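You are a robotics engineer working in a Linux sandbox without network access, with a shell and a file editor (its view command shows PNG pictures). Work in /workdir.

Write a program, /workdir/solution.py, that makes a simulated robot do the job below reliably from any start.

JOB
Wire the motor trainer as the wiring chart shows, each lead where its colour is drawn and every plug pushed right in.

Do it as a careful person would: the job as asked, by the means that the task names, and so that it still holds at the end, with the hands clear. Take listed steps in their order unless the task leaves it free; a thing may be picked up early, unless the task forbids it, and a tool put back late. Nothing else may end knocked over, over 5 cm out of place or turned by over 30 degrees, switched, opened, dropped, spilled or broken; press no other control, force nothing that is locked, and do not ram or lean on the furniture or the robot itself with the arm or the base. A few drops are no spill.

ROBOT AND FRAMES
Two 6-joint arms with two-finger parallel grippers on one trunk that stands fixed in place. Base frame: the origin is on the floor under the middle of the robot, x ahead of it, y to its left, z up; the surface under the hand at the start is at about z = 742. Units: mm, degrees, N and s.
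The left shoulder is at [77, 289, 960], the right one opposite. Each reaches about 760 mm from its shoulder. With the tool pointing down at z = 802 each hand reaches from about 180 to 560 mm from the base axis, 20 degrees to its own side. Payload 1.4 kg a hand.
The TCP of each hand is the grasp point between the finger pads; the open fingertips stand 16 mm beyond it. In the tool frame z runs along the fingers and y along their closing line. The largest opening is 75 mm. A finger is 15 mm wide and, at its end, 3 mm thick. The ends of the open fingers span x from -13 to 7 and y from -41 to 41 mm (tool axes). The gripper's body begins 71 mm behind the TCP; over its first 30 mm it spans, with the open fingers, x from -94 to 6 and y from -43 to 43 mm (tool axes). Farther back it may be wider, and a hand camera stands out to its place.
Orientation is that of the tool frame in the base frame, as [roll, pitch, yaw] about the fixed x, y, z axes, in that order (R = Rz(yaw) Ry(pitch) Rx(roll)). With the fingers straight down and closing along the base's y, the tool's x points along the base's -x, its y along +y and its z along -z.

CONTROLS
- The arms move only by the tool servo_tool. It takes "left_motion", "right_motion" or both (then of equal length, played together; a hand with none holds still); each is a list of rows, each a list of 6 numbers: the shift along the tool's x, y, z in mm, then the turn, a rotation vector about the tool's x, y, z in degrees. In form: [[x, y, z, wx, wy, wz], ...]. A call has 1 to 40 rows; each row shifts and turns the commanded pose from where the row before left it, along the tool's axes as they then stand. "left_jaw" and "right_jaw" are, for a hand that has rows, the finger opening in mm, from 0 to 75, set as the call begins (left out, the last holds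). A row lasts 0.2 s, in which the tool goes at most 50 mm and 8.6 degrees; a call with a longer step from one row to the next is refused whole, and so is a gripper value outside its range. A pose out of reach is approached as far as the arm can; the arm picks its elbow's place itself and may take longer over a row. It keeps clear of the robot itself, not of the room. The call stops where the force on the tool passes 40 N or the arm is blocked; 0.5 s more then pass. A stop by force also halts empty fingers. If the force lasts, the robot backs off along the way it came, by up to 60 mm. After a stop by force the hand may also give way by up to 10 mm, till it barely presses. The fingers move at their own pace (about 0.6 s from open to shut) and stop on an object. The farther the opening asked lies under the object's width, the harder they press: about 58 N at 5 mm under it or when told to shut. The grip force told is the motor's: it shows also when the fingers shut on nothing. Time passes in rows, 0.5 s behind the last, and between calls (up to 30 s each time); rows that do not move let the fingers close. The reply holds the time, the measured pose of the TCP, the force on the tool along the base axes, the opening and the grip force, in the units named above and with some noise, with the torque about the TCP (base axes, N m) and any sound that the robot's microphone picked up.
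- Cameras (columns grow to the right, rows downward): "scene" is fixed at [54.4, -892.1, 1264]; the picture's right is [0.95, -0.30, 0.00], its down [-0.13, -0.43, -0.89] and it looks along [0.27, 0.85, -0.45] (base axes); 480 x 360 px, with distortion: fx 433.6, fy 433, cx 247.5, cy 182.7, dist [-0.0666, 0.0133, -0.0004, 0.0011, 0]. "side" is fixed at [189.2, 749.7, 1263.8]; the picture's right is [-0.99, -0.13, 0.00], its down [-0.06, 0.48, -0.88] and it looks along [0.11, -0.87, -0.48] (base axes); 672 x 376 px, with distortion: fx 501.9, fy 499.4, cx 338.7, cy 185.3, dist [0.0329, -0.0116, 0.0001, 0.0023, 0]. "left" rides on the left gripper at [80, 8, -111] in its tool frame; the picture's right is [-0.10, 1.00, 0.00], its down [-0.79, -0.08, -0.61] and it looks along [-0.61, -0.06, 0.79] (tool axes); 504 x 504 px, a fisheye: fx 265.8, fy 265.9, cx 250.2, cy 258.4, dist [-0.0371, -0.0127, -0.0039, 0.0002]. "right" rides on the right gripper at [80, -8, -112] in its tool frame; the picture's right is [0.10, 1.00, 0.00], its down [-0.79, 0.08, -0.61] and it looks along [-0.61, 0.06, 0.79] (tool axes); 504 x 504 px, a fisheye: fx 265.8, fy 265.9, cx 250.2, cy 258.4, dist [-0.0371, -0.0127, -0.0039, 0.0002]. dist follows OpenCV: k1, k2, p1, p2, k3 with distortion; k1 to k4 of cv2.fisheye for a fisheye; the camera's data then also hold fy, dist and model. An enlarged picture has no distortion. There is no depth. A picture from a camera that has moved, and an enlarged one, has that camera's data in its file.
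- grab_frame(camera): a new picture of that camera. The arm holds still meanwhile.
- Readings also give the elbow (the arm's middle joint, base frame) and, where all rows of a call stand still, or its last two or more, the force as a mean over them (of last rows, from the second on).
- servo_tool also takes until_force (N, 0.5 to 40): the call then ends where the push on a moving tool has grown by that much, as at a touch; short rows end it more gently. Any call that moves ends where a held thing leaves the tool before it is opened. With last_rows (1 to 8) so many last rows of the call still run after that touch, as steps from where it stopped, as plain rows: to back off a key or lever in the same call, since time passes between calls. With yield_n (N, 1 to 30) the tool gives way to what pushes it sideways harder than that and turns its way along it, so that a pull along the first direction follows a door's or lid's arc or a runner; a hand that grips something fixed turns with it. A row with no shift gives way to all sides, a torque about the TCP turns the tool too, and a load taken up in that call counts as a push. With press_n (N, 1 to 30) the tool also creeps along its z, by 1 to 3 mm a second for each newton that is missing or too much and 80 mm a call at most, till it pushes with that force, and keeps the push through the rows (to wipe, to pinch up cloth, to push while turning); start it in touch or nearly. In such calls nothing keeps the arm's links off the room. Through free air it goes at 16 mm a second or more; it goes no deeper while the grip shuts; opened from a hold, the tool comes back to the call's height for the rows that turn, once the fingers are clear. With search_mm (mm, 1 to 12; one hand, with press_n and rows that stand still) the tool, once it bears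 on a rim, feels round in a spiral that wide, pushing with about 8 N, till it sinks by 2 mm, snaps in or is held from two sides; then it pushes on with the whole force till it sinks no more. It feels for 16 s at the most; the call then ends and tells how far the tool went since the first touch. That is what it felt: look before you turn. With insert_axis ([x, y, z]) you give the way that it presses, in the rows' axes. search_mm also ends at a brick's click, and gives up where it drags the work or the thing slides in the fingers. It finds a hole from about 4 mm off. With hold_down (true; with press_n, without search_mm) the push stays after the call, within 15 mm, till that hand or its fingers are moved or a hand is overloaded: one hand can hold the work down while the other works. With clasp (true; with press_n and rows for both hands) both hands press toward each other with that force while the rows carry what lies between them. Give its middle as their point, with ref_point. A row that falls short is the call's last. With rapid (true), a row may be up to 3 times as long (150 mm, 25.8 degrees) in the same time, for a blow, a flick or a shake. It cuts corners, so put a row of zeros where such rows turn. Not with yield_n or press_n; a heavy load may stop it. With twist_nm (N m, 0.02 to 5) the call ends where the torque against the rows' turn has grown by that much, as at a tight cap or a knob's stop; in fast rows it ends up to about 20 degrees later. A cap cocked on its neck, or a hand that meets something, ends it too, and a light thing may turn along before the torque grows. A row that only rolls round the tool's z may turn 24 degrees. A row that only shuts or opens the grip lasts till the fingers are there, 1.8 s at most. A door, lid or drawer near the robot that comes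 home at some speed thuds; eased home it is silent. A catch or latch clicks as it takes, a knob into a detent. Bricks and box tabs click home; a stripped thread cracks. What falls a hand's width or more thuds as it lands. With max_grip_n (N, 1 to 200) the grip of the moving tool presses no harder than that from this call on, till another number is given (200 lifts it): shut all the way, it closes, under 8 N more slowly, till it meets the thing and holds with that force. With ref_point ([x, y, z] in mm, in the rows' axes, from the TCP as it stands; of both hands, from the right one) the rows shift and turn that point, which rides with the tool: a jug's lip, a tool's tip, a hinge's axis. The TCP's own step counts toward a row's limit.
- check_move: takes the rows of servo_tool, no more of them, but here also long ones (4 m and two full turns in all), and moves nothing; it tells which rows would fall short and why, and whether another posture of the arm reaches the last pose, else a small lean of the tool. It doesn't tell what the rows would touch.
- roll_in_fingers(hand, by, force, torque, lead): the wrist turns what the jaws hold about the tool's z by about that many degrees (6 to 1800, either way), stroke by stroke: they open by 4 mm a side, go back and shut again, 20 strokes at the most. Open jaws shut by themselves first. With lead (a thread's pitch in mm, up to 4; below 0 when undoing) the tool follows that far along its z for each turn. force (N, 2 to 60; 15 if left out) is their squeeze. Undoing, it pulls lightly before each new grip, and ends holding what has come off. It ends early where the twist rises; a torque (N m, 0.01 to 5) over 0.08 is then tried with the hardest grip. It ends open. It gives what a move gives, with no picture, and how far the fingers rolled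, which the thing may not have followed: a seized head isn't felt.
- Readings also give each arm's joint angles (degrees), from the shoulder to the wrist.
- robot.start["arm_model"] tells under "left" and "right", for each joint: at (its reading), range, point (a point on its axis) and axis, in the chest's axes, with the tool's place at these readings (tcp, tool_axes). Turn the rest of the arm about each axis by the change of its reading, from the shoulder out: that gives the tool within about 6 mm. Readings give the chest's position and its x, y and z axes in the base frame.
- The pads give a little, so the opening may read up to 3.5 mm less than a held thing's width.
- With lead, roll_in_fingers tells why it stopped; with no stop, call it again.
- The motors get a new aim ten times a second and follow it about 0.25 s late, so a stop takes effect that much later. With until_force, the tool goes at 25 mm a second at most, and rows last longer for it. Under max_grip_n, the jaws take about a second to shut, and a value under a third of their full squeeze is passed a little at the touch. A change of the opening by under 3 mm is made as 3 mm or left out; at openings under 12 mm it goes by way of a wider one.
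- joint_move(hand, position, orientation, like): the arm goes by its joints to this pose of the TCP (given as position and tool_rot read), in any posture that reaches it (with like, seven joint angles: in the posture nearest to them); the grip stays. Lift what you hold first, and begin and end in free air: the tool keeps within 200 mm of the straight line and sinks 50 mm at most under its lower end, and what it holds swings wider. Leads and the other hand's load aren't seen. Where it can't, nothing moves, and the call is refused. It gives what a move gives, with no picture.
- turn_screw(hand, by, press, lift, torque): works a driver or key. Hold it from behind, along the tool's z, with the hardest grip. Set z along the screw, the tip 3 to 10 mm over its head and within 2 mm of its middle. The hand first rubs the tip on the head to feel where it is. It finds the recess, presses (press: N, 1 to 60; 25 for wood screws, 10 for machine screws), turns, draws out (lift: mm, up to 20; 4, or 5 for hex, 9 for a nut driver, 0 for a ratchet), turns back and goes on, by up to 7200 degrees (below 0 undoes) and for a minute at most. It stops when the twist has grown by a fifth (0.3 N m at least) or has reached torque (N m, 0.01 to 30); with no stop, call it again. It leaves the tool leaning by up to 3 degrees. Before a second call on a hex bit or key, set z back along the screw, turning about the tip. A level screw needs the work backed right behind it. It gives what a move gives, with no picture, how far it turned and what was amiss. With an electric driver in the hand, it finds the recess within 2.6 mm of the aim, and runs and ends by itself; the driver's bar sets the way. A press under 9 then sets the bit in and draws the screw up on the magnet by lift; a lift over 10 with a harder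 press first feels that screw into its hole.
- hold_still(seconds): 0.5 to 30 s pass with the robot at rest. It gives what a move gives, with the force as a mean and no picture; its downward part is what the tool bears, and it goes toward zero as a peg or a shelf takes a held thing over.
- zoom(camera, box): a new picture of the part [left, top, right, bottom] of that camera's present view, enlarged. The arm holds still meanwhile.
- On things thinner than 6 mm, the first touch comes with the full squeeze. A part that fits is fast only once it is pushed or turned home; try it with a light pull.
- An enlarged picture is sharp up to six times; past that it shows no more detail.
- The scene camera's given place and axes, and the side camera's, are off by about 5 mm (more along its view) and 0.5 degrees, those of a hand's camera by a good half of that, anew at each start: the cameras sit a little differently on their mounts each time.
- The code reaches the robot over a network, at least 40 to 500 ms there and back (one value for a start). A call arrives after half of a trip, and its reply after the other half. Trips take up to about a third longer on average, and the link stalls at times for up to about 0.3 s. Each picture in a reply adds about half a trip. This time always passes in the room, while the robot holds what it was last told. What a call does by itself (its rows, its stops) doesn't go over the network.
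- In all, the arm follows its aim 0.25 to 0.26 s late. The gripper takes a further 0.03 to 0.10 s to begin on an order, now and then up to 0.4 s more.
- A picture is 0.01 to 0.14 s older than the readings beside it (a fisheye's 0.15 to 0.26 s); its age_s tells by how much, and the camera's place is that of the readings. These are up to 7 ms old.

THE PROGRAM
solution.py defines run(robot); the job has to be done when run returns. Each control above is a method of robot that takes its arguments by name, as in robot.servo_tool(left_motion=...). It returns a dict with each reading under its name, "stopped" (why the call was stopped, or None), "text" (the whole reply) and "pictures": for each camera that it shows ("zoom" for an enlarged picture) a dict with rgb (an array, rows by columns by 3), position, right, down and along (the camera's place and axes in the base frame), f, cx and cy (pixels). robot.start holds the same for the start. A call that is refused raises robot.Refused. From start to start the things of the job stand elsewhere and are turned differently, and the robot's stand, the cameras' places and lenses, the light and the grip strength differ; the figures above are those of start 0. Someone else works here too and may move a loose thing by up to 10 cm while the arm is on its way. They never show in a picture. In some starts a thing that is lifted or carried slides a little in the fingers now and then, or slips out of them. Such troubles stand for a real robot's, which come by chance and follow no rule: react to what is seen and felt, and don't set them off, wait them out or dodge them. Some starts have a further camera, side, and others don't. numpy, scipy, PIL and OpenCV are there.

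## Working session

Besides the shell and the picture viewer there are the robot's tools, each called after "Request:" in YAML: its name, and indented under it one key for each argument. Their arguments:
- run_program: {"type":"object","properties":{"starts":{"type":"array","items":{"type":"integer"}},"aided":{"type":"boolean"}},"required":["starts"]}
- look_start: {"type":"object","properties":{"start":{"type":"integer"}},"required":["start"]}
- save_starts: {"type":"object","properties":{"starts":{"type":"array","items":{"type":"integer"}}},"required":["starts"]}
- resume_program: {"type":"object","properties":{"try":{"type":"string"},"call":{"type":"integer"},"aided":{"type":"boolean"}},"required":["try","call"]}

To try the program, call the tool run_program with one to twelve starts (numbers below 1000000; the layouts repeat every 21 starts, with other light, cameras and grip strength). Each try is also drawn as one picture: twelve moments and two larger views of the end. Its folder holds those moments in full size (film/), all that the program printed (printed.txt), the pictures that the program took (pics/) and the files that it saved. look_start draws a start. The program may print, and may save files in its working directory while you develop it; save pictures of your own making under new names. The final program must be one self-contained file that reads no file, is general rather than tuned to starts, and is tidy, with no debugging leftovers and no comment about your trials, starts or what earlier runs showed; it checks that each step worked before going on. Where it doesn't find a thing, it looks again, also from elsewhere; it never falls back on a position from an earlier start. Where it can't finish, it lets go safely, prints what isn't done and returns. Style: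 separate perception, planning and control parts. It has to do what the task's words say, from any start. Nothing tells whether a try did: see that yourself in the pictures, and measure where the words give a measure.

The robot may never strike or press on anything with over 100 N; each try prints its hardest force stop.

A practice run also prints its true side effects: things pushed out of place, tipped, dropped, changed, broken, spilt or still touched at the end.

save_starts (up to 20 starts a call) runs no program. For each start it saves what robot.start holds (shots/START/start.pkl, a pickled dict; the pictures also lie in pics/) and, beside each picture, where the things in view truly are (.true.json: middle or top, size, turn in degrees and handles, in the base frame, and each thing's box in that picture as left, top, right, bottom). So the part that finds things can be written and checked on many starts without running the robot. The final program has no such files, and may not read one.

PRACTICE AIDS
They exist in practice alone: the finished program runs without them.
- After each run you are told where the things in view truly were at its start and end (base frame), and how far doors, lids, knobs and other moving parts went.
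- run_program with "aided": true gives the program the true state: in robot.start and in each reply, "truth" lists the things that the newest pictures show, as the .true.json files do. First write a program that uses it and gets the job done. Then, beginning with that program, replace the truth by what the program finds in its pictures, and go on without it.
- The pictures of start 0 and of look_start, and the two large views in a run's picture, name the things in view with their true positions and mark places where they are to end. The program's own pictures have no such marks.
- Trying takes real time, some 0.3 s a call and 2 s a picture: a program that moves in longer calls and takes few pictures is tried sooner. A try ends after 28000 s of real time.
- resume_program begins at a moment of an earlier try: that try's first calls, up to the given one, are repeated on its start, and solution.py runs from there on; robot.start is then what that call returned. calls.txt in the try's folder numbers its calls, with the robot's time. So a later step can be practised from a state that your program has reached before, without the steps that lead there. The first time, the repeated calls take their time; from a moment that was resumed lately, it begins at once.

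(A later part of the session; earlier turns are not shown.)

```bash
cd /workdir; cat src/a_geometry.py src/b_panel.py
```

```text
"""Wires the motor trainer as its chart shows.

Each plug is pinched near its rear end, swung pin-down in a light grip against a wall of the
trainer, lined up over its socket by the hand's camera and pushed in until it snaps home.

Units are mm, degrees and N. Poses are 4 x 4 matrices. The panel frame lies in the middle of
the trainer's top: x to the right, y away from the robot, z up.
"""
import copy
import itertools
from dataclasses import dataclass

import cv2
import numpy as np
from scipy.optimize import least_squares, linear_sum_assignment
from scipy.spatial.transform import Rotation

# ---------------------------------------------------------------------------------------------
# Dimensions of the things
# ---------------------------------------------------------------------------------------------

TABLE_Z = 742.0
PANEL_Z = 792.0
PANEL_HALF = np.array([145.0, 99.0])
SOCKET_NAMES = ["+12 V", "0 V", "controller SPEED", "controller DIR", "V+", "OUT 1",
                "GND", "OUT 2", "driver SPEED", "driver DIR", "M 1", "M 2"]
SOCKETS = np.array([[-119, 34, 0], [-79, 34, 0], [-119, -58, 0], [-79, -58, 0],
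                    [-23, 46, 0], [23, 46, 0], [-23, 2, 0], [23, 2, 0],
                    [-23, -58, 0], [23, -58, 0], [79, -58, 0], [119, -58, 0]], float)
SOCKET_RADIUS = 9.0
PRINTED_FRAMES = np.array([[-138.82, -59.16, 1.18, 90.82], [-138.82, -59.16, -91.78, -6.19],
                           [-45.82, 47.82, -90.78, 90.82], [60.19, 137.82, -90.78, 90.82]])

PIN_LENGTH = 16.0
PLUG_RADIUS = 6.0

UP = np.array([0.0, 0.0, 1.0])


# ---------------------------------------------------------------------------------------------
# Geometry
# ---------------------------------------------------------------------------------------------

def norm(v):
    return np.linalg.norm(v, axis=-1)


def unit(v):
    v = np.asarray(v, float)
    return v / (norm(v)[..., None] + 1e-12)


def sin(angle):
    return np.sin(np.radians(angle))


def cos(angle):
    return np.cos(np.radians(angle))


def atan2(y, x):
    return np.degrees(np.arctan2(y, x))


def wrap(angle):
    return (angle + 180) % 360 - 180


def azimuth(v):
    return atan2(v[1], v[0])


def heading(angle):
    return np.array([cos(angle), sin(angle), 0.0])


def rot_x(angle):
    c, s = cos(angle), sin(angle)
    return np.array([[1, 0, 0], [0, c, -s], [0, s, c]])


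def rot_y(angle):
    c, s = cos(angle), sin(angle)
    return np.array([[c, 0, s], [0, 1, 0], [-s, 0, c]])


def rot_z(angle):
    c, s = cos(angle), sin(angle)
    return np.array([[c, -s, 0], [s, c, 0], [0, 0, 1]])


def rot(vector):
    return cv2.Rodrigues(np.radians(np.asarray(vector, float)))[0]


def rot_vector(R):
    return Rotation.from_matrix(R).as_rotvec(degrees=True)


def pose(R, p):
    T = np.eye(4)
    T[:3, :3], T[:3, 3] = R, p
    return T


def inverse(T):
    return pose(T[:3, :3].T, -T[:3, :3].T @ T[:3, 3])


def apply(T, points):
    return np.asarray(points, float) @ T[:3, :3].T + T[:3, 3]


def shifted(T, shift):
    return pose(T[:3, :3], T[:3, 3] + shift)


def step_pose(step):
    """The pose that a shift and a rotation vector stand for."""
    return pose(rot(step[3:6]), step[:3])


def pose_step(T):
    return np.r_[T[:3, 3], rot_vector(T[:3, :3])]


# ---------------------------------------------------------------------------------------------
# The arms' kinematics
# ---------------------------------------------------------------------------------------------

HANDS = {"left": 1, "right": -1}
UPPER_ARM, FOREARM, WRIST_LINK, ELBOW_OFFSET = 264.0, 252.2, 73.8, 13.77
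WRIST_TO_TCP = np.array([44.0, 0.0, 166.4])
JOINT_MIN = np.array([-148.0, -88.0, 25.0, -88.0, 2.0, -118.0])
JOINT_MAX = np.array([173.0, 118.0, 175.0, 88.0, 178.0, 118.0])
JOINT_STIFFNESS = np.array([80.0, 80.0, 80.0, 10.0, 10.0, 10.0])  # N m / rad


def shoulder(hand):
    return np.array([60.0, 300.0 * HANDS[hand], 960.0])


def chain(hand, q):
    """The tool's pose, and a point on and the direction of each joint's axis."""
    s = HANDS[hand]
    R1 = rot_z(-s * q[0])
    p2 = shoulder(hand) + 20 * R1[:, 0]
    p3 = p2 + UPPER_ARM * (R1 @ rot_y(q[1]))[:, 2]
    p4 = p3 + FOREARM * (R1 @ rot_y(q[1] + q[2] - ELBOW_OFFSET))[:, 2]
    R4 = R1 @ rot_y(q[1] + q[2] + q[3])
    p5 = p4 + WRIST_LINK * R4[:, 2]
    R5 = R4 @ rot_x(-s * (q[4] - 90))
    R6 = R5 @ rot_z(-s * q[5])
    points = np.array([shoulder(hand), p2, p3, p4, p5, p5])
    axes = np.array([-s * UP, R1[:, 1], R1[:, 1], R1[:, 1], -s * R4[:, 0], -s * R5[:, 2]])
    return pose(R6, p5 + R6 @ WRIST_TO_TCP), points, axes


def forward(hand, q):
    return chain(hand, q)[0]


def joints_for(hand, T):
    """Joint angles for a pose of the tool; out of reach, those of the stretched arm."""
    s, R = HANDS[hand], T[:3, :3]
    wrist = T[:3, 3] - R @ WRIST_TO_TCP - shoulder(hand)
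    swing = azimuth(wrist)
    M = rot_z(-swing) @ R
    pitch = atan2(M[0, 2], M[2, 2]) % 360
    lean = np.degrees(np.arcsin(np.clip(-M[1, 2], -1, 1)))
    roll = azimuth((rot_y(pitch) @ rot_x(lean)).T @ M[:, 0])
    r = norm(wrist[:2]) - 20 - WRIST_LINK * sin(pitch)
    z = wrist[2] - WRIST_LINK * cos(pitch)
    c = (r * r + z * z - UPPER_ARM ** 2 - FOREARM ** 2) / (2 * UPPER_ARM * FOREARM)
    elbow = np.degrees(np.arccos(np.clip(c, -1, 1)))
    lift = atan2(r, z) - atan2(FOREARM * sin(elbow), UPPER_ARM + FOREARM * cos(elbow))
    elbow += ELBOW_OFFSET
    return np.array([-s * swing, lift, elbow, pitch - lift - elbow, 90 - s * lean, -s * roll])


def joint_margin(q):
    return min((q - JOINT_MIN).min(), (JOINT_MAX - q).min())


def joint_give(hand, q, point, force):
    """How far the soft joints have to be commanded ahead to exert a force at a point."""
    T, points, axes = chain(hand, q)
    torque = np.cross(axes, apply(T, point) - points) @ force / 1000
    return np.degrees(torque / JOINT_STIFFNESS)


def hand_pose(place, facing, tilt=0.0, roll=0.0, point=(0, 0, 0)):
    """The pose that brings a point of the tool to a place.

    The hand faces the way that its camera looks, and tilt leans the fingers that way.
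    """
    R = rot_z(facing) @ rot_y(180 - tilt) @ rot_x(roll)
    return pose(R, place - R @ np.asarray(point, float))


def read_pose(reply, hand):
    R = Rotation.from_euler("xyz", reply[hand + "_tool_rot"], degrees=True).as_matrix()
    return pose(R, reply[hand + "_position"])


# ---------------------------------------------------------------------------------------------
# Perception: pictures
# ---------------------------------------------------------------------------------------------

class Picture:
    """A picture with its lens and the colour that it shows for the grey sockets.

    read is the camera's pose as the robot reads it, pose as it is calibrated; fixed tells
    whether the panel was made out in the picture.
    """

    def __init__(self, data, neutral=(160.0, 160.0, 160.0)):
        self.rgb, self.neutral = np.asarray(data["rgb"], np.float32), np.array(neutral)
        u, _, v = np.linalg.svd(np.array([data["right"], data["down"], data["along"]]).T)
        self.read = self.pose = pose(u @ v, data["position"])
        self.focal = np.array([data["f"], data.get("fy", data["f"])])
        self.centre = np.array([data["cx"], data["cy"]]) - 0.5
        self.fisheye = data["dist"] if data.get("model") == "fisheye" else None
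        self.fixed = False

    def in_frame(self, frame):
        """The same picture, posed in another frame."""
        other = copy.copy(self)
        other.pose = inverse(frame) @ self.pose
        return other

    def _stretch(self, angle):
        return np.polyval([*self.fisheye[3::-1], 1.0], angle * angle)

    def pixel(self, points):
        """Where points given in the camera's own frame appear."""
        if self.fisheye is None:
            flat = points[..., :2] / np.maximum(points[..., 2:], 1e-3)
        else:
            angle = np.minimum(np.arctan2(norm(points[..., :2]), points[..., 2]), 1.3)
            flat = unit(points[..., :2]) * (angle * self._stretch(angle))[..., None]
        return flat * self.focal + self.centre

    def ray(self, pixels):
        """The directions of pixels in the camera's own frame."""
        flat = (np.asarray(pixels, float) - self.centre) / self.focal
        if self.fisheye is None:
            return unit(np.concatenate([flat, np.ones_like(flat[..., :1])], -1))
        angle = radius = norm(flat)
        for _ in range(10):
            angle = np.minimum(radius / self._stretch(angle), 1.3)
        angle = angle[..., None]
        return np.concatenate([unit(flat) * np.sin(angle), np.cos(angle)], -1)

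    def project(self, points, camera=None):
        return self.pixel(apply(inverse(self.pose if camera is None else camera), points))

    def shows(self, pixels):
        inside = ((pixels > 2) & (pixels < np.array(self.rgb.shape[1::-1]) - 3)).all(-1)
        if self.fisheye is not None:
            inside &= norm((pixels - self.centre) / self.focal) < 1.0
        return inside

    @property
    def grey(self):
        return self.rgb[..., 1:].mean(-1)


def sample(image, pixels):
    """The image's values at an array of pixels; NaN outside it."""
    pixels = np.asarray(pixels, np.float32)
    grid = pixels if pixels.ndim == 3 else pixels.reshape(1, -1, 2)
    values = cv2.remap(image, grid, None, cv2.INTER_LINEAR, borderValue=[np.nan] * 4)
    return values.reshape(pixels.shape[:-1] + image.shape[2:])


def plane_grid(half_x, half_y, step):
    x, y = np.meshgrid(np.arange(-half_x, half_x, step), np.arange(-half_y, half_y, step))
    return np.stack([x, y, np.zeros_like(x)], -1).astype(float)


def peak_offset(values, best):
    """Refines each row's best index by a parabola through its neighbours."""
    rows = np.arange(len(best))
    left, middle, right = (values[rows, best + k] for k in (-1, 0, 1))
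    return np.clip(0.5 * (left - right) / (left - 2 * middle + right - 1e-9), -1, 1)


# ---------------------------------------------------------------------------------------------
# Perception: the trainer's panel
# ---------------------------------------------------------------------------------------------

def panel_marks():
    """Points along the socket rims and printed lines: places, normals, and which are lines."""
    marks = [(*(socket + SOCKET_RADIUS * heading(a)), *heading(a), 0)
             for socket in SOCKETS for a in range(0, 360, 18)]
    for x0, x1, y0, y1 in PRINTED_FRAMES:
        marks += [(x, y, 0, 1, 0, 0, 1) for x in (x0, x1) for y in np.arange(y0 + 4, y1 - 3, 4)]
        marks += [(x, y, 0, 0, 1, 0, 1) for y in (y0, y1) for x in np.arange(x0 + 4, x1 - 3, 4)]
    marks = np.array(marks)
    return marks[:, :3], marks[:, 3:6], marks[:, 6] > 0


MARK_PLACES, MARK_NORMALS, MARK_IS_LINE = panel_marks()


def find_dots(contrast, step, layout, radius, scales, turns):
    """Searches a flat map for a pattern of dots; gives each dot's place as (column, row)."""
    contrast = cv2.GaussianBlur(contrast, (0, 0), 2.0)
    half = np.int32(np.abs(layout).max(0) * max(scales) / step + 18)
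    best, found = -np.inf, None
    for scale, turn in itertools.product(scales, turns):
        dots = layout @ rot_z(turn)[:2, :2].T * scale / step + half
        template = np.zeros(2 * half[::-1], np.float32)
        for dot in dots:
            cv2.circle(template, tuple(np.int32(dot * 16)), int(radius / step * 16), 1, -1, 8, 4)
        template = cv2.GaussianBlur(template, (0, 0), 2.5)
        template -= cv2.GaussianBlur(template, (0, 0), 7)
        match = cv2.matchTemplate(contrast, template, cv2.TM_CCORR) / np.linalg.norm(template)
        _, score, _, corner = cv2.minMaxLoc(match)
        if score > best:
            best, found = score, dots + corner
    smooth = np.pad(cv2.GaussianBlur(contrast, (0, 0), 1.5), 4)
    for dot in found:
        column, row = np.clip(np.int32(dot.round()), 0, np.array(contrast.shape[::-1]) - 1)
        window = smooth[row:row + 9, column:column + 9]
        dot[:] = np.array(cv2.minMaxLoc(window)[3]) + (column - 4, row - 4)
    return found


def search_panel(picture, camera):
    """The camera's rough pose over the panel, from a guess that may be far off."""
    half, step = 330, 2.0
    grey = np.nan_to_num(sample(picture.grey, picture.project(plane_grid(half, half, step), camera)))
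    disc = cv2.getStructuringElement(cv2.MORPH_ELLIPSE, (15, 15))
    paper = cv2.morphologyEx(grey, cv2.MORPH_CLOSE, disc)
    contrast = np.clip((paper - grey) / (paper + 20), 0, 0.35)
    contrast *= np.clip(paper / np.percentile(paper, 97), 0, 1) ** 2
    dots = find_dots(contrast, step, SOCKETS[:, :2], SOCKET_RADIUS,
                     (0.88, 0.94, 1.0, 1.06, 1.12), range(-30, 31, 3)) * step - half
    seen = picture.project(np.c_[dots, np.zeros(len(dots))], camera)
    turn = azimuth(dots[11] - dots[2])
    camera = inverse(pose(rot_z(turn), [*dots.mean(0), 0] - rot_z(turn) @ SOCKETS.mean(0))) @ camera

    def misses(x):
        return np.r_[(picture.project(SOCKETS, camera @ step_pose(x)) - seen).ravel(), x[3:] / 5]

    return camera @ step_pose(least_squares(misses, np.zeros(6), loss="cauchy", f_scale=1.5).x)


def locate_marks(picture, camera, reach):
    """Looks across each mark for it; gives which were seen and the rays to them."""
    step, pad, wide = 0.2, 10, 7
    across = np.arange(-reach - pad * step, reach + pad * step + 0.01, step)
    along, grey = np.cross(UP, MARK_NORMALS), picture.grey
    lines = MARK_PLACES[:, None] + across[:, None] * MARK_NORMALS[:, None]
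    profile = np.mean([sample(grey, picture.project(lines + o * along[:, None], camera))
                       for o in (-0.5, 0, 0.5)], 0)
    seen = np.isfinite(profile).all(1) & (apply(inverse(camera), MARK_PLACES)[:, 2] > 20)
    profile = cv2.GaussianBlur(np.nan_to_num(profile), (9, 1), 1.5)

    def at(offset):
        return profile[:, pad + offset:offset - pad]

    is_line, rows = MARK_IS_LINE[:, None], np.arange(len(profile))
    ridge = np.minimum(at(-wide), at(wide)) - at(0)
    strength = np.where(is_line, ridge, at(2) - at(-2)) / (at(wide) + 20)
    last = strength.shape[1] - 2
    best = (np.minimum(strength, 0.25) + 0.01 * strength).argmax(1)
    seen &= (best > 0) & (best <= last) & (strength[rows, best] > 0.03)
    best = np.clip(best, 1, last)
    sharp = np.where(is_line, -at(0), at(2) - at(-2))
    for _ in range(2):
        best = np.clip(best + np.argmax([sharp[rows, best + k] for k in (-1, 0, 1)], 0) - 1, 1, last)
    offset = across[pad + best] + step * peak_offset(sharp, best)
    return seen, unit(apply(inverse(camera), MARK_PLACES + offset[:, None] * MARK_NORMALS))


def track_panel(picture, camera):
    """Refines the camera's pose over the panel; None if too little of the print is seen."""
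    for reach in (6, 4, 2.5, 1.5, 1.2):
        seen, rays = locate_marks(picture, camera, reach)
        if seen.sum() < 100:
            return None
        places, normals, rays = MARK_PLACES[seen], MARK_NORMALS[seen], rays[seen]
        weight = norm(picture.project(places + normals, camera) - picture.project(places, camera))
        weight = np.minimum(weight, 3.3)

        def misses(x):
            moved = camera @ step_pose(x)
            d = rays @ moved[:3, :3].T
            hits = moved[:3, 3] - d * (moved[2, 3] / d[:, 2:])
            return np.r_[((hits - places) * normals).sum(1) * weight, x * 0.01]

        fit = least_squares(misses, np.zeros(6), loss="cauchy", f_scale=0.25 * reach)
        camera = camera @ step_pose(fit.x)
    errors = np.abs(fit.fun[:-6])
    close = errors < 0.3 * np.maximum(weight, 1)
    note("  track", seen.sum(), close.sum(), np.median(errors))  #dev
    if close.sum() < 110 or close.mean() < 0.55:
        return None
    return camera, np.linalg.inv(fit.jac.T @ fit.jac) * 0.5 ** 2


# ---------------------------------------------------------------------------------------------
# Perception: calibration of the arms against the panel
# ---------------------------------------------------------------------------------------------

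class Calibration:
    """Estimates where the panel lies and how the hands truly stand, from views of the panel.

    Each arm has offsets of its joints, a sag of four joints under its weight, and offsets of
    its tool and its shoulder. A Kalman filter follows these and the panel's place and turn.
    """

    ARM_MEAN = np.r_[np.zeros(6), 0.07, 0.02, 0.45, 0.8, np.zeros(12)]
    ARM_SPREAD = np.r_[[2] * 6, 0.04, 0.06, 0.2, 0.35, [4] * 3, [0.7] * 3, [4] * 3, [0.7] * 3]
    LINK_WEIGHTS = np.array([1.3, 1.0, 0.7, 0.9]) * 9.81e-3
    MODEL_NOISE = np.diag([0.7] * 3 + [0.15] * 3) ** 2

    def __init__(self, start):
        self.read_mount = {hand: inverse(read_pose(start, hand)) @ Picture(start["pictures"][hand]).read
                           for hand in HANDS}
        self.mount = dict(self.read_mount)
        self.state = np.r_[self.ARM_MEAN, self.ARM_MEAN, 420.0, 0.0, 0.0]
        self.covariance = np.diag(np.r_[self.ARM_SPREAD, self.ARM_SPREAD, 200, 200, 20] ** 2)

    @staticmethod
    def _panel(state):
        return pose(rot_z(state[-1] - 90), [state[-3], state[-2], PANEL_Z])

    @property
    def panel(self):
        return self._panel(self.state)

    def _true(self, hand, read, state):
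        size = len(self.ARM_MEAN)
        errors = state[:size] if hand == "left" else state[size:2 * size]
        q = joints_for(hand, read)
        tool, points, axes = chain(hand, q)
        middles = np.array([points[1:3].mean(0), points[2:4].mean(0), points[4],
                            points[4] + 70 * tool[:3, 2]])
        bend = errors[:6].copy()
        for j in range(1, 5):
            lever = self.LINK_WEIGHTS[j - 1:] @ (middles[j - 1:] - points[j])
            bend[j] += errors[5 + j] * (lever[0] * axes[j, 1] - lever[1] * axes[j, 0])
        base = pose(np.eye(3), points[0])
        return (base @ step_pose(errors[16:]) @ inverse(base) @ forward(hand, q + bend)
                @ inverse(tool) @ read @ step_pose(errors[10:16]))

    def true(self, hand, read):
        """Where the tool truly is at a read pose."""
        return self._true(hand, read, self.state)

    def reading_for(self, hand, true):
        """What has to be read for the tool to be at a true pose."""
        read = true
        for _ in range(4):
            read = read @ inverse(self.true(hand, read)) @ true
        return read

    def move_mount(self, hand, mount):
        """Adopts a camera's measured place on its hand; the tool's offset moves the other way."""
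        first = 10 if hand == "left" else 10 + len(self.ARM_MEAN)
        self.state[first:first + 3] -= mount[:3, 3] - self.mount[hand][:3, 3]
        self.mount[hand] = mount

    def camera(self, hand, picture):
        return self.true(hand, picture.read @ inverse(self.read_mount[hand])) @ self.mount[hand]

    def update(self, hand, picture, over_panel, spread):
        """Takes in a camera's pose over the panel, unless it contradicts what is known."""
        read = picture.read @ inverse(self.read_mount[hand])
        mount = self.mount[hand]
        seen = over_panel @ inverse(mount)
        R = mount[:3, :3]
        carry = np.block([[R, np.radians(np.cross(mount[:3, 3], R.T).T)], [np.zeros((3, 3)), R]])
        noise = self.MODEL_NOISE + carry @ spread @ carry.T

        def miss(state):
            return pose_step(inverse(self._panel(state) @ seen) @ self._true(hand, read, state))

        note("  fix", hand, miss(self.state), np.sqrt(np.diag(noise)))  #dev
        state = self.state
        for _ in range(3):
            now = miss(state)
            H = np.array([miss(state + d) - now for d in np.eye(len(state)) * 0.01]).T / 0.01
            surprise = -now - H @ (self.state - state)
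            weight = np.linalg.inv(H @ self.covariance @ H.T + noise)
            gain = self.covariance @ H.T @ weight
            state = self.state + gain @ surprise
        note("     chi", surprise @ weight @ surprise, state[-3:])  #dev
        if surprise @ weight @ surprise > 150:
            return False
        self.state, self.covariance = state, self.covariance - gain @ H @ self.covariance
        return True
```

```bash
cd /workdir; cat src/c_chart.py src/d_plugs.py
```

```text
# ---------------------------------------------------------------------------------------------
# Perception: the camera's mount
# ---------------------------------------------------------------------------------------------

OPEN_FINGERTIPS = np.array([[6.5, 39.0, 15.0], [6.5, -39.0, 15.0]])


def measure_mount(pictures, mount):
    """The camera's place on the hand, from the open fingertips in several of its pictures.

    The fingers are what stays dark in all of them.
    """
    lens, half, zoom = pictures[0], 22, 4
    brightest = np.max([picture.grey for picture in pictures], 0)
    tips = []
    for expected in lens.project(OPEN_FINGERTIPS, mount):
        patch = sample(brightest, plane_grid(half, half, 1 / zoom)[..., :2] + expected)
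        dark = np.uint8(patch < np.percentile(patch, [3, 60]).mean())
        _, labels, stats, _ = cv2.connectedComponentsWithStats(dark)
        if len(stats) < 2:
            return mount
        rows, columns = np.nonzero(labels == 1 + stats[1:, cv2.CC_STAT_AREA].argmax())
        top = rows < rows.min() + 2 * zoom
        tips.append(expected - half + np.array([columns[top].mean(), rows.min()]) / zoom)
    fit = least_squares(lambda x: (lens.project(OPEN_FINGERTIPS, shifted(mount, x)) - tips).ravel(),
                        np.zeros(3))
    note("mount", fit.x, fit.fun)  #dev
    return shifted(mount, fit.x) if norm(fit.x) < 14 and norm(fit.fun) < 3 else mount


# ---------------------------------------------------------------------------------------------
# Perception: colours and the chart
# ---------------------------------------------------------------------------------------------

CHART_INKS = {"red": (0.81, 0.24, 0.23), "black": (0.23, 0.23, 0.24), "yellow": (0.97, 0.86, 0.22),
              "green": (0.26, 0.64, 0.33), "blue": (0.25, 0.43, 0.85), "orange": (0.97, 0.54, 0.22)}
CHART_SCALE = 1.33


def read_chart(picture, guess):
    """Gives each colour's two sockets and the chart's pose, or None if the reading is doubtful.

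    The chart is drawn like the panel, with a coloured dot on each socket.
    """
    half, step = np.array([360, 260]), 2.0
    flat = np.nan_to_num(sample(picture.rgb, picture.project(apply(guess, plane_grid(*half, step)))))
    paper = cv2.morphologyEx(flat, cv2.MORPH_CLOSE, cv2.getStructuringElement(cv2.MORPH_ELLIPSE, (21, 21)))
    ink = cv2.GaussianBlur(flat / (paper + 5), (0, 0), 1.2)
    lit = np.clip(paper.min(-1) / np.percentile(paper.min(-1), 90), 0, 1) ** 2
    dots = find_dots(np.clip(1 - ink.min(-1), 0, 0.5) * lit, step, SOCKETS[:, :2], 12,
                     np.arange(1.05, 1.7, 0.06), range(-12, 13, 4))
    inks = np.repeat(list(CHART_INKS.values()), 2, 0)
    unlike = norm(sample(ink, dots)[:, None] - inks)
    sockets, matches = linear_sum_assignment(np.nan_to_num(unlike, nan=9))
    seen = picture.project(apply(guess, np.c_[dots * step - half, np.zeros(len(dots))]))
    fit = least_squares(lambda x: np.r_[(picture.project(apply(guess @ step_pose(x), CHART_SCALE * SOCKETS))
                                         - seen).ravel(), x[3:] / 2], np.zeros(6))
    note("chart", unlike[sockets, matches].max(), np.abs(fit.fun[:-3]).max(), fit.x)  #dev
    if not unlike[sockets, matches].max() < 0.3 or np.abs(fit.fun[:-3]).max() > 6:
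        return None
    wiring = {colour: [int(s) for s in sockets[matches // 2 == i]] for i, colour in enumerate(CHART_INKS)}
    return wiring, guess @ step_pose(fit.x)


# ---------------------------------------------------------------------------------------------
# Perception: plugs. A plug's frame lies in the middle of its body, with z toward the pin's tip.
# ---------------------------------------------------------------------------------------------

TIP = np.array([0.0, 0.0, 31.0])
BODY_PROFILE = np.array([(15, 5.6), (14.5, 6.08), (-14, 6.08), (-15, 5.05)])  # z, radius
PIN_PROFILE = np.array([(31, 1.0), (30, 2.0), (15, 2.0)])
RING = np.array([heading(a) for a in np.arange(0, 360, 7.5)])

# Shares of red, green and blue once the grey sockets are balanced to neutral.
PLUG_TINTS = {"red": (0.62, 0.20, 0.18), "black": (0.34, 0.335, 0.325), "yellow": (0.48, 0.40, 0.12),
              "green": (0.23, 0.50, 0.27), "blue": (0.18, 0.29, 0.53), "orange": (0.56, 0.305, 0.135)}
GREY_SOCKETS = [2, 3, 5, 7, 8, 9, 10, 11]


def clear_of_fingers(points):
    """Whether points, given in a hand camera's frame, are seen ahead of its fingertips."""
    return (points[..., 1] < -0.17 * points[..., 2]) & (points[..., 2] > 0)


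def socket_grey(picture, camera):
    """The colours that a picture shows on the grey sockets."""
    spots = np.array([SOCKETS[s] + 6 * heading(a) for s in GREY_SOCKETS for a in range(0, 360, 45)])
    pixels = picture.project(spots, camera)
    return sample(picture.rgb, pixels)[picture.shows(pixels) & clear_of_fingers(apply(inverse(camera), spots))]


def likeness(balanced, colour):
    """From 0 to 1, how much each pixel looks like a lead of that colour."""
    balanced = np.nan_to_num(balanced)
    light = balanced.sum(-1)
    off = norm(balanced / (light[..., None] + 0.01) - PLUG_TINTS[colour])
    if colour == "black":
        return np.clip((0.06 - off) / 0.025, 0, 1) * np.clip((1.9 - light) / 0.4, 0, 1)
    alike = np.clip((0.12 - off) / 0.06, 0, 1) * np.clip((light - 0.5) / 0.3, 0, 1)
    for other, tint in PLUG_TINTS.items():
        if other != colour:
            alike *= off < norm(balanced / (light[..., None] + 0.01) - tint) + 0.01
    return alike


def lying_plug(centre, direction):
    return pose(rot_z(direction) @ rot_y(90), centre)


def plug_templates():
    """For each direction of the pin, weights for maps of thick colour, colour and glint."""
    cells = plane_grid(34, 34, 1.0)
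    for direction in np.arange(0, 360, 7.5):
        along, across = cells @ heading(direction), np.abs(cells @ heading(direction + 90))

        def zone(back, front, inner, outer):
            inside = (along >= back) & (along <= front) & (across >= inner) & (across <= outer)
            return np.float32(inside / inside.sum())

        body = zone(-15, 14, 0, 5) - 0.7 * zone(-14, 14, 10, 15) - 0.5 * zone(-32, -23, 0, 9)
        ends = 0.25 * zone(-28, -17, 0, 1.5) - 0.5 * zone(18, 29, 0, 7)
        yield direction, np.dstack([body, ends, 0.3 * zone(18, 28, 0, 1.5)]) / 1.2


PLUG_TEMPLATES = list(plug_templates())


def find_lying_plugs(picture, colour, around, reach, hidden):
    """Plugs that lie on the level of a point, best first, each with a score of up to about 1.

    hidden lists the corners of convex things that are not to be searched.
    """
    grid = plane_grid(reach, reach, 1.0) + around
    pixels = picture.project(grid)
    usable = np.uint8(picture.shows(pixels) & clear_of_fingers(apply(inverse(picture.pose), grid)))
    eye = picture.pose[:3, 3]
    for corners in hidden:
        shadow = eye + (corners - eye) * ((around[2] - eye[2]) / np.minimum(corners[:, 2:] - eye[2], -20))
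        cv2.fillConvexPoly(usable, cv2.convexHull(np.int32(shadow[:, :2] - around[:2] + reach)), 0)
    balanced = np.float32(np.nan_to_num(sample(picture.rgb, pixels)) / picture.neutral)
    alike = np.float32(likeness(cv2.GaussianBlur(balanced, (0, 0), 0.8), colour))
    disc = cv2.getStructuringElement(cv2.MORPH_ELLIPSE, (7, 7))
    thick = cv2.morphologyEx(cv2.blur(alike, (3, 3)), cv2.MORPH_OPEN, disc)
    light = balanced.min(-1)
    glint = np.clip((light - cv2.morphologyEx(light, cv2.MORPH_OPEN, np.ones((9, 9)))) / 0.25, 0, 1)
    maps = np.pad(np.dstack([thick, alike, glint]), ((34, 33), (34, 33), (0, 0)), "edge")
    middles = (cv2.blur(thick, (9, 9)) > 0.6) & (cv2.blur(thick, (31, 31)) < 0.72)
    middles &= cv2.erode(usable, disc, iterations=2) > 0
    found = []
    for left, top, width, height, _ in cv2.connectedComponentsWithStats(np.uint8(middles))[2][1:]:
        patch = maps[top:top + height + 67, left:left + width + 67]
        scores = np.array([cv2.matchTemplate(patch, template, cv2.TM_CCORR) for _, template in PLUG_TEMPLATES])
        scores *= middles[top:top + height, left:left + width]
        places = grid[top:top + height, left:left + width]
        while scores.max() > 0.5:
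            turn, row, column = np.unravel_index(scores.argmax(), scores.shape)
            found.append((float(scores.max()), lying_plug(places[row, column], PLUG_TEMPLATES[turn][0])))
            scores[:, norm(places - places[row, column]) < 22] = 0
    return sorted(found, key=lambda entry: -entry[0])


def outline(picture, plug, profile, spacing):
    """Points along the outline of a turned shape, in the plug's frame, and their normals."""
    points = (profile[:, None, 1:] * RING + profile[:, None, :1] * UP).reshape(-1, 3)
    pixels = picture.project(apply(plug, points))
    hull = cv2.convexHull(np.float32(pixels), returnPoints=False)[:, 0]
    hull = np.r_[hull, hull[0]]
    length = np.r_[0, np.cumsum(norm(np.diff(pixels[hull], axis=0)))]
    at = np.arange(0, length[-1], spacing)
    edge = unit(np.diff(pixels[hull], axis=0))[np.searchsorted(length, at, "right") - 1]
    return (np.stack([np.interp(at, length, points[hull, i]) for i in range(3)], 1),
            edge[:, ::-1] * [1, -1], np.float32(pixels[hull]))


def plug_edges(picture, plug, colour, reach, rear):
    """Looks across a plug's expected outline, from its tip back to z = rear, for the true one."""
    scale = picture.focal[0] / norm(plug[:3, 3] - picture.pose[:3, 3])
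    body, body_normals, hull = outline(picture, plug, BODY_PROFILE, 0.5 * scale)
    pin, pin_normals, _ = outline(picture, plug, PIN_PROFILE, 0.4 * scale)
    keep = body[:, 2] > rear
    shown = np.array([cv2.pointPolygonTest(hull, tuple(pixel), True) < -0.7 * scale
                      for pixel in picture.project(apply(plug, pin))])
    points, normals = np.r_[body[keep], pin[shown]], np.r_[body_normals[keep], pin_normals[shown]]
    on_body = np.arange(len(points)) < keep.sum()
    pixels, step = picture.project(apply(plug, points)), 0.5
    span, pad = max(2.0, reach * scale), max(6, round(1.4 * scale / step))
    across = step * np.arange(-round(span / step) - pad, round(span / step) + pad + 1)
    smooth = cv2.GaussianBlur(picture.rgb, (0, 0), 1.0) / np.float32(picture.neutral)
    profile = np.nan_to_num(sample(smooth, pixels[:, None] + across[:, None] * normals[:, None]))

    def at(values, offset):
        return values[:, pad + offset:values.shape[1] - pad + offset]

    change = norm(at(profile, 2) - at(profile, -2)) / 0.08
    alike = likeness(profile, colour)
    leaves = np.clip(0.3 + at(alike, -pad) - at(alike, pad), 0, 1)
    strength = np.tanh(change) * np.where(on_body[:, None], leaves, 0.7 - 0.5 * at(alike, -pad))
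    rows, last = np.arange(len(points)), change.shape[1] - 2
    near = np.exp(-0.5 * (across[pad:-pad] / span) ** 2)
    best = np.clip((strength * near * (1 + 0.2 * change)).argmax(1), 1, last)
    for _ in range(3):
        best = np.clip(best + np.argmax([change[rows, best + k] for k in (-1, 0, 1)], 0) - 1, 1, last)
    offset = across[pad + best] + step * peak_offset(change, best)
    return points, normals / scale, pixels + offset[:, None] * normals, strength[rows, best], on_body


@dataclass
class Fit:
    """A plug's fitted pose, the shares of its outline that were found, and how unlikely it is."""
    plug: np.ndarray
    body: float
    tip: float
    surprise: float


def fit_plug(pictures, expected, colour, spread, start=None, rear=-16.0, reaches=(2.5, 1.5, 0.8, 0.5, 0.4)):
    """Fits a plug's outline to pictures.

    spread says how far the plug may be from the expected pose: along x, y, z and about x, y.
    """
    x = np.zeros(5) if start is None else pose_step(inverse(expected) @ start)[:5]
    prior = 1 / np.square(spread)
    for reach in reaches:
        edges = [plug_edges(picture, expected @ step_pose(np.r_[x, 0]), colour, reach, rear)
                 for picture in pictures]

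        def gaps(x):
            moved = expected @ step_pose(np.r_[x, 0])
            return np.concatenate([((picture.project(apply(moved, points)) - seen) * normals).sum(1)
                                   for picture, (points, normals, seen, _, _) in zip(pictures, edges)])

        points, weight, on_body = (np.concatenate([edge[i] for edge in edges]) for i in (0, 3, 4))
        for _ in range(4):
            gap = gaps(x)
            trust = weight / (1 + (gap / (0.25 * reach)) ** 2) / (0.6 * reach) ** 2 / len(pictures)
            J = np.array([gaps(x + d) - gap for d in np.eye(5) * 0.01]).T / 0.01
            x = x - np.linalg.solve(J.T * trust @ J + np.diag(prior), J.T @ (trust * gap) + prior * x)
    found, on_tip = (np.abs(gaps(x)) < 0.25) & (weight > 0.2), points[:, 2] > TIP[2] - 1
    plug = expected @ step_pose(np.r_[x, 0])
    show("fit", pictures, plug, edges, found)  #dev
    return Fit(plug, found[on_body].mean(), found[on_tip].sum() / max(on_tip.sum(), 1), prior @ x ** 2)


def outline_contrast(picture, alike, plug, rear):
    """How much more a plug's body looks like its colour just inside its outline than outside."""
    scale = picture.focal[0] / norm(plug[:3, 3] - picture.pose[:3, 3])
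    points, normals, _ = outline(picture, plug, BODY_PROFILE, scale)
    keep = points[:, 2] > rear
    pixels, step = picture.project(apply(plug, points[keep])), 1.2 * scale * normals[keep]
    return np.nan_to_num(sample(alike, pixels - step) - sample(alike, pixels + step)).mean()


def likeness_map(picture, colour):
    alike = likeness(cv2.GaussianBlur(picture.rgb, (0, 0), 1.0) / picture.neutral, colour)
    return cv2.GaussianBlur(np.float32(alike), (0, 0), 3.0)


PINCH = np.array([2.0, 0.0, 12.0])  # where a plug's axis passes between the pads, in the tool frame
PINCH_BEHIND_MIDDLE = 8.0


def held_plug(swing, slide=0.0):
    """A plug's pose in the tool frame: swung from the fingers' line toward the camera."""
    R = rot_y(swing)
    return pose(R, PINCH + (PINCH_BEHIND_MIDDLE + slide) * R[:, 2])


def swing_of(plug):
    return atan2(plug[0, 2], plug[2, 2])


def end_support(picture, plugs):
    """For each pose of a held plug, how clearly its tip and the rim of its rear face show."""
    smooth = cv2.GaussianBlur(picture.rgb, (0, 0), 1.2)
    rim = BODY_PROFILE[-1, 0] * UP + BODY_PROFILE[-1, 1] * RING[np.arange(-5, 6)]
    support = []
    for plug in plugs:
        pin, normals, _ = outline(picture, plug, PIN_PROFILE, 2.0)
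        at_tip = pin[:, 2] > TIP[2] - 1.05
        pixels, normals = picture.project(apply(plug, pin[at_tip])), normals[at_tip]
        across, along = (norm(sample(smooth, pixels + 1.5 * d) - sample(smooth, pixels - 1.5 * d))
                         for d in (normals, normals[:, ::-1] * [1, -1]))
        pixels = picture.project(apply(plug, rim))
        bevel, face = (sample(smooth, pixels + [0, d]).sum(-1) for d in (-2, 2))
        support.append([np.tanh(np.maximum(across - along, 0) / 14).mean(),
                        np.tanh((bevel - face) / (bevel + 30) / 0.12).mean()])
    return np.nan_to_num(support)


def find_held_plug(pictures, colour):
    """The pose of a pin-down plug in the hand and how sure it is, from 0 to 1.

    The pictures are posed in the tool frame. The body's front is found first; the swing about it
    is then told by the plug's two ends, as print or a cable can spoil either of them.
    """
    alike, fits = likeness_map(pictures[-1], colour), []
    for slide in (-5, 0, 5):
        plugs = [shifted(held_plug(swing, slide), [0, y, 0]) for swing in range(-12, 64, 2) for y in (-1, 0, 1)]
        plug = max(plugs, key=lambda plug: outline_contrast(pictures[-1], alike, plug, 2))
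        fits.append(fit_plug(pictures, held_plug(swing_of(plug)), colour, [3, 1.5, 3, 3, 15], plug, rear=2))
    fit = max(fits, key=lambda fit: fit.body - fit.surprise / 40)
    front = pose(np.eye(3), [PLUG_RADIUS, 0, BODY_PROFILE[1, 0]])
    for turns in (np.arange(-24, 24, 0.5), np.arange(-3, 3, 0.25)):
        plugs = [fit.plug @ front @ pose(rot_y(turn), np.zeros(3)) @ inverse(front) for turn in turns]
        support = np.max([end_support(picture, plugs) for picture in pictures], 0)
        score = cv2.GaussianBlur(support.sum(1), (1, 5), 1.0)[:, 0]
        best = score.argmax()
        note("    ends", swing_of(fit.plug), "tip", [(round(swing_of(plugs[i]), 1), round(support[i, k], 2)) for k in (0, 1) for i in [support[:, k].argmax()]], "best", swing_of(plugs[best]), support[best])  #dev
        fit = fit_plug(pictures, plugs[best], colour, [3, 1, 3, 2, 0.2], rear=2, reaches=(0.8, 0.5, 0.4))
    note("    held", swing_of(fit.plug), apply(fit.plug, TIP), apply(inverse(fit.plug), PINCH), fit.body, fit.tip)  #dev
    return fit.plug, min(fit.body, support[best].sum() / 1.5)


def standing_plug(socket, rise=0.0):
    """A plug's pose in the panel frame, short of home by rise."""
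    return pose(rot_x(180), SOCKETS[socket] + (TIP[2] - PIN_LENGTH + rise) * UP)


def measure_rise(picture, socket, colour):
    """How far a plug stands out of its socket, in a picture posed in the panel frame, or None."""
    alike = likeness_map(picture, colour)
    plug = max((standing_plug(socket, rise) for rise in np.arange(0, 14, 1.0)),
               key=lambda plug: outline_contrast(picture, alike, plug, -16))
    fit = fit_plug([picture], plug, colour, [0.2, 0.2, 3, 1, 1], reaches=(1.5, 0.8, 0.5))
    rise = fit.plug[2, 3] - standing_plug(socket)[2, 3]
    note("    rise", socket, colour, rise, fit.body)  #dev
    return rise if fit.body > 0.35 else None
```

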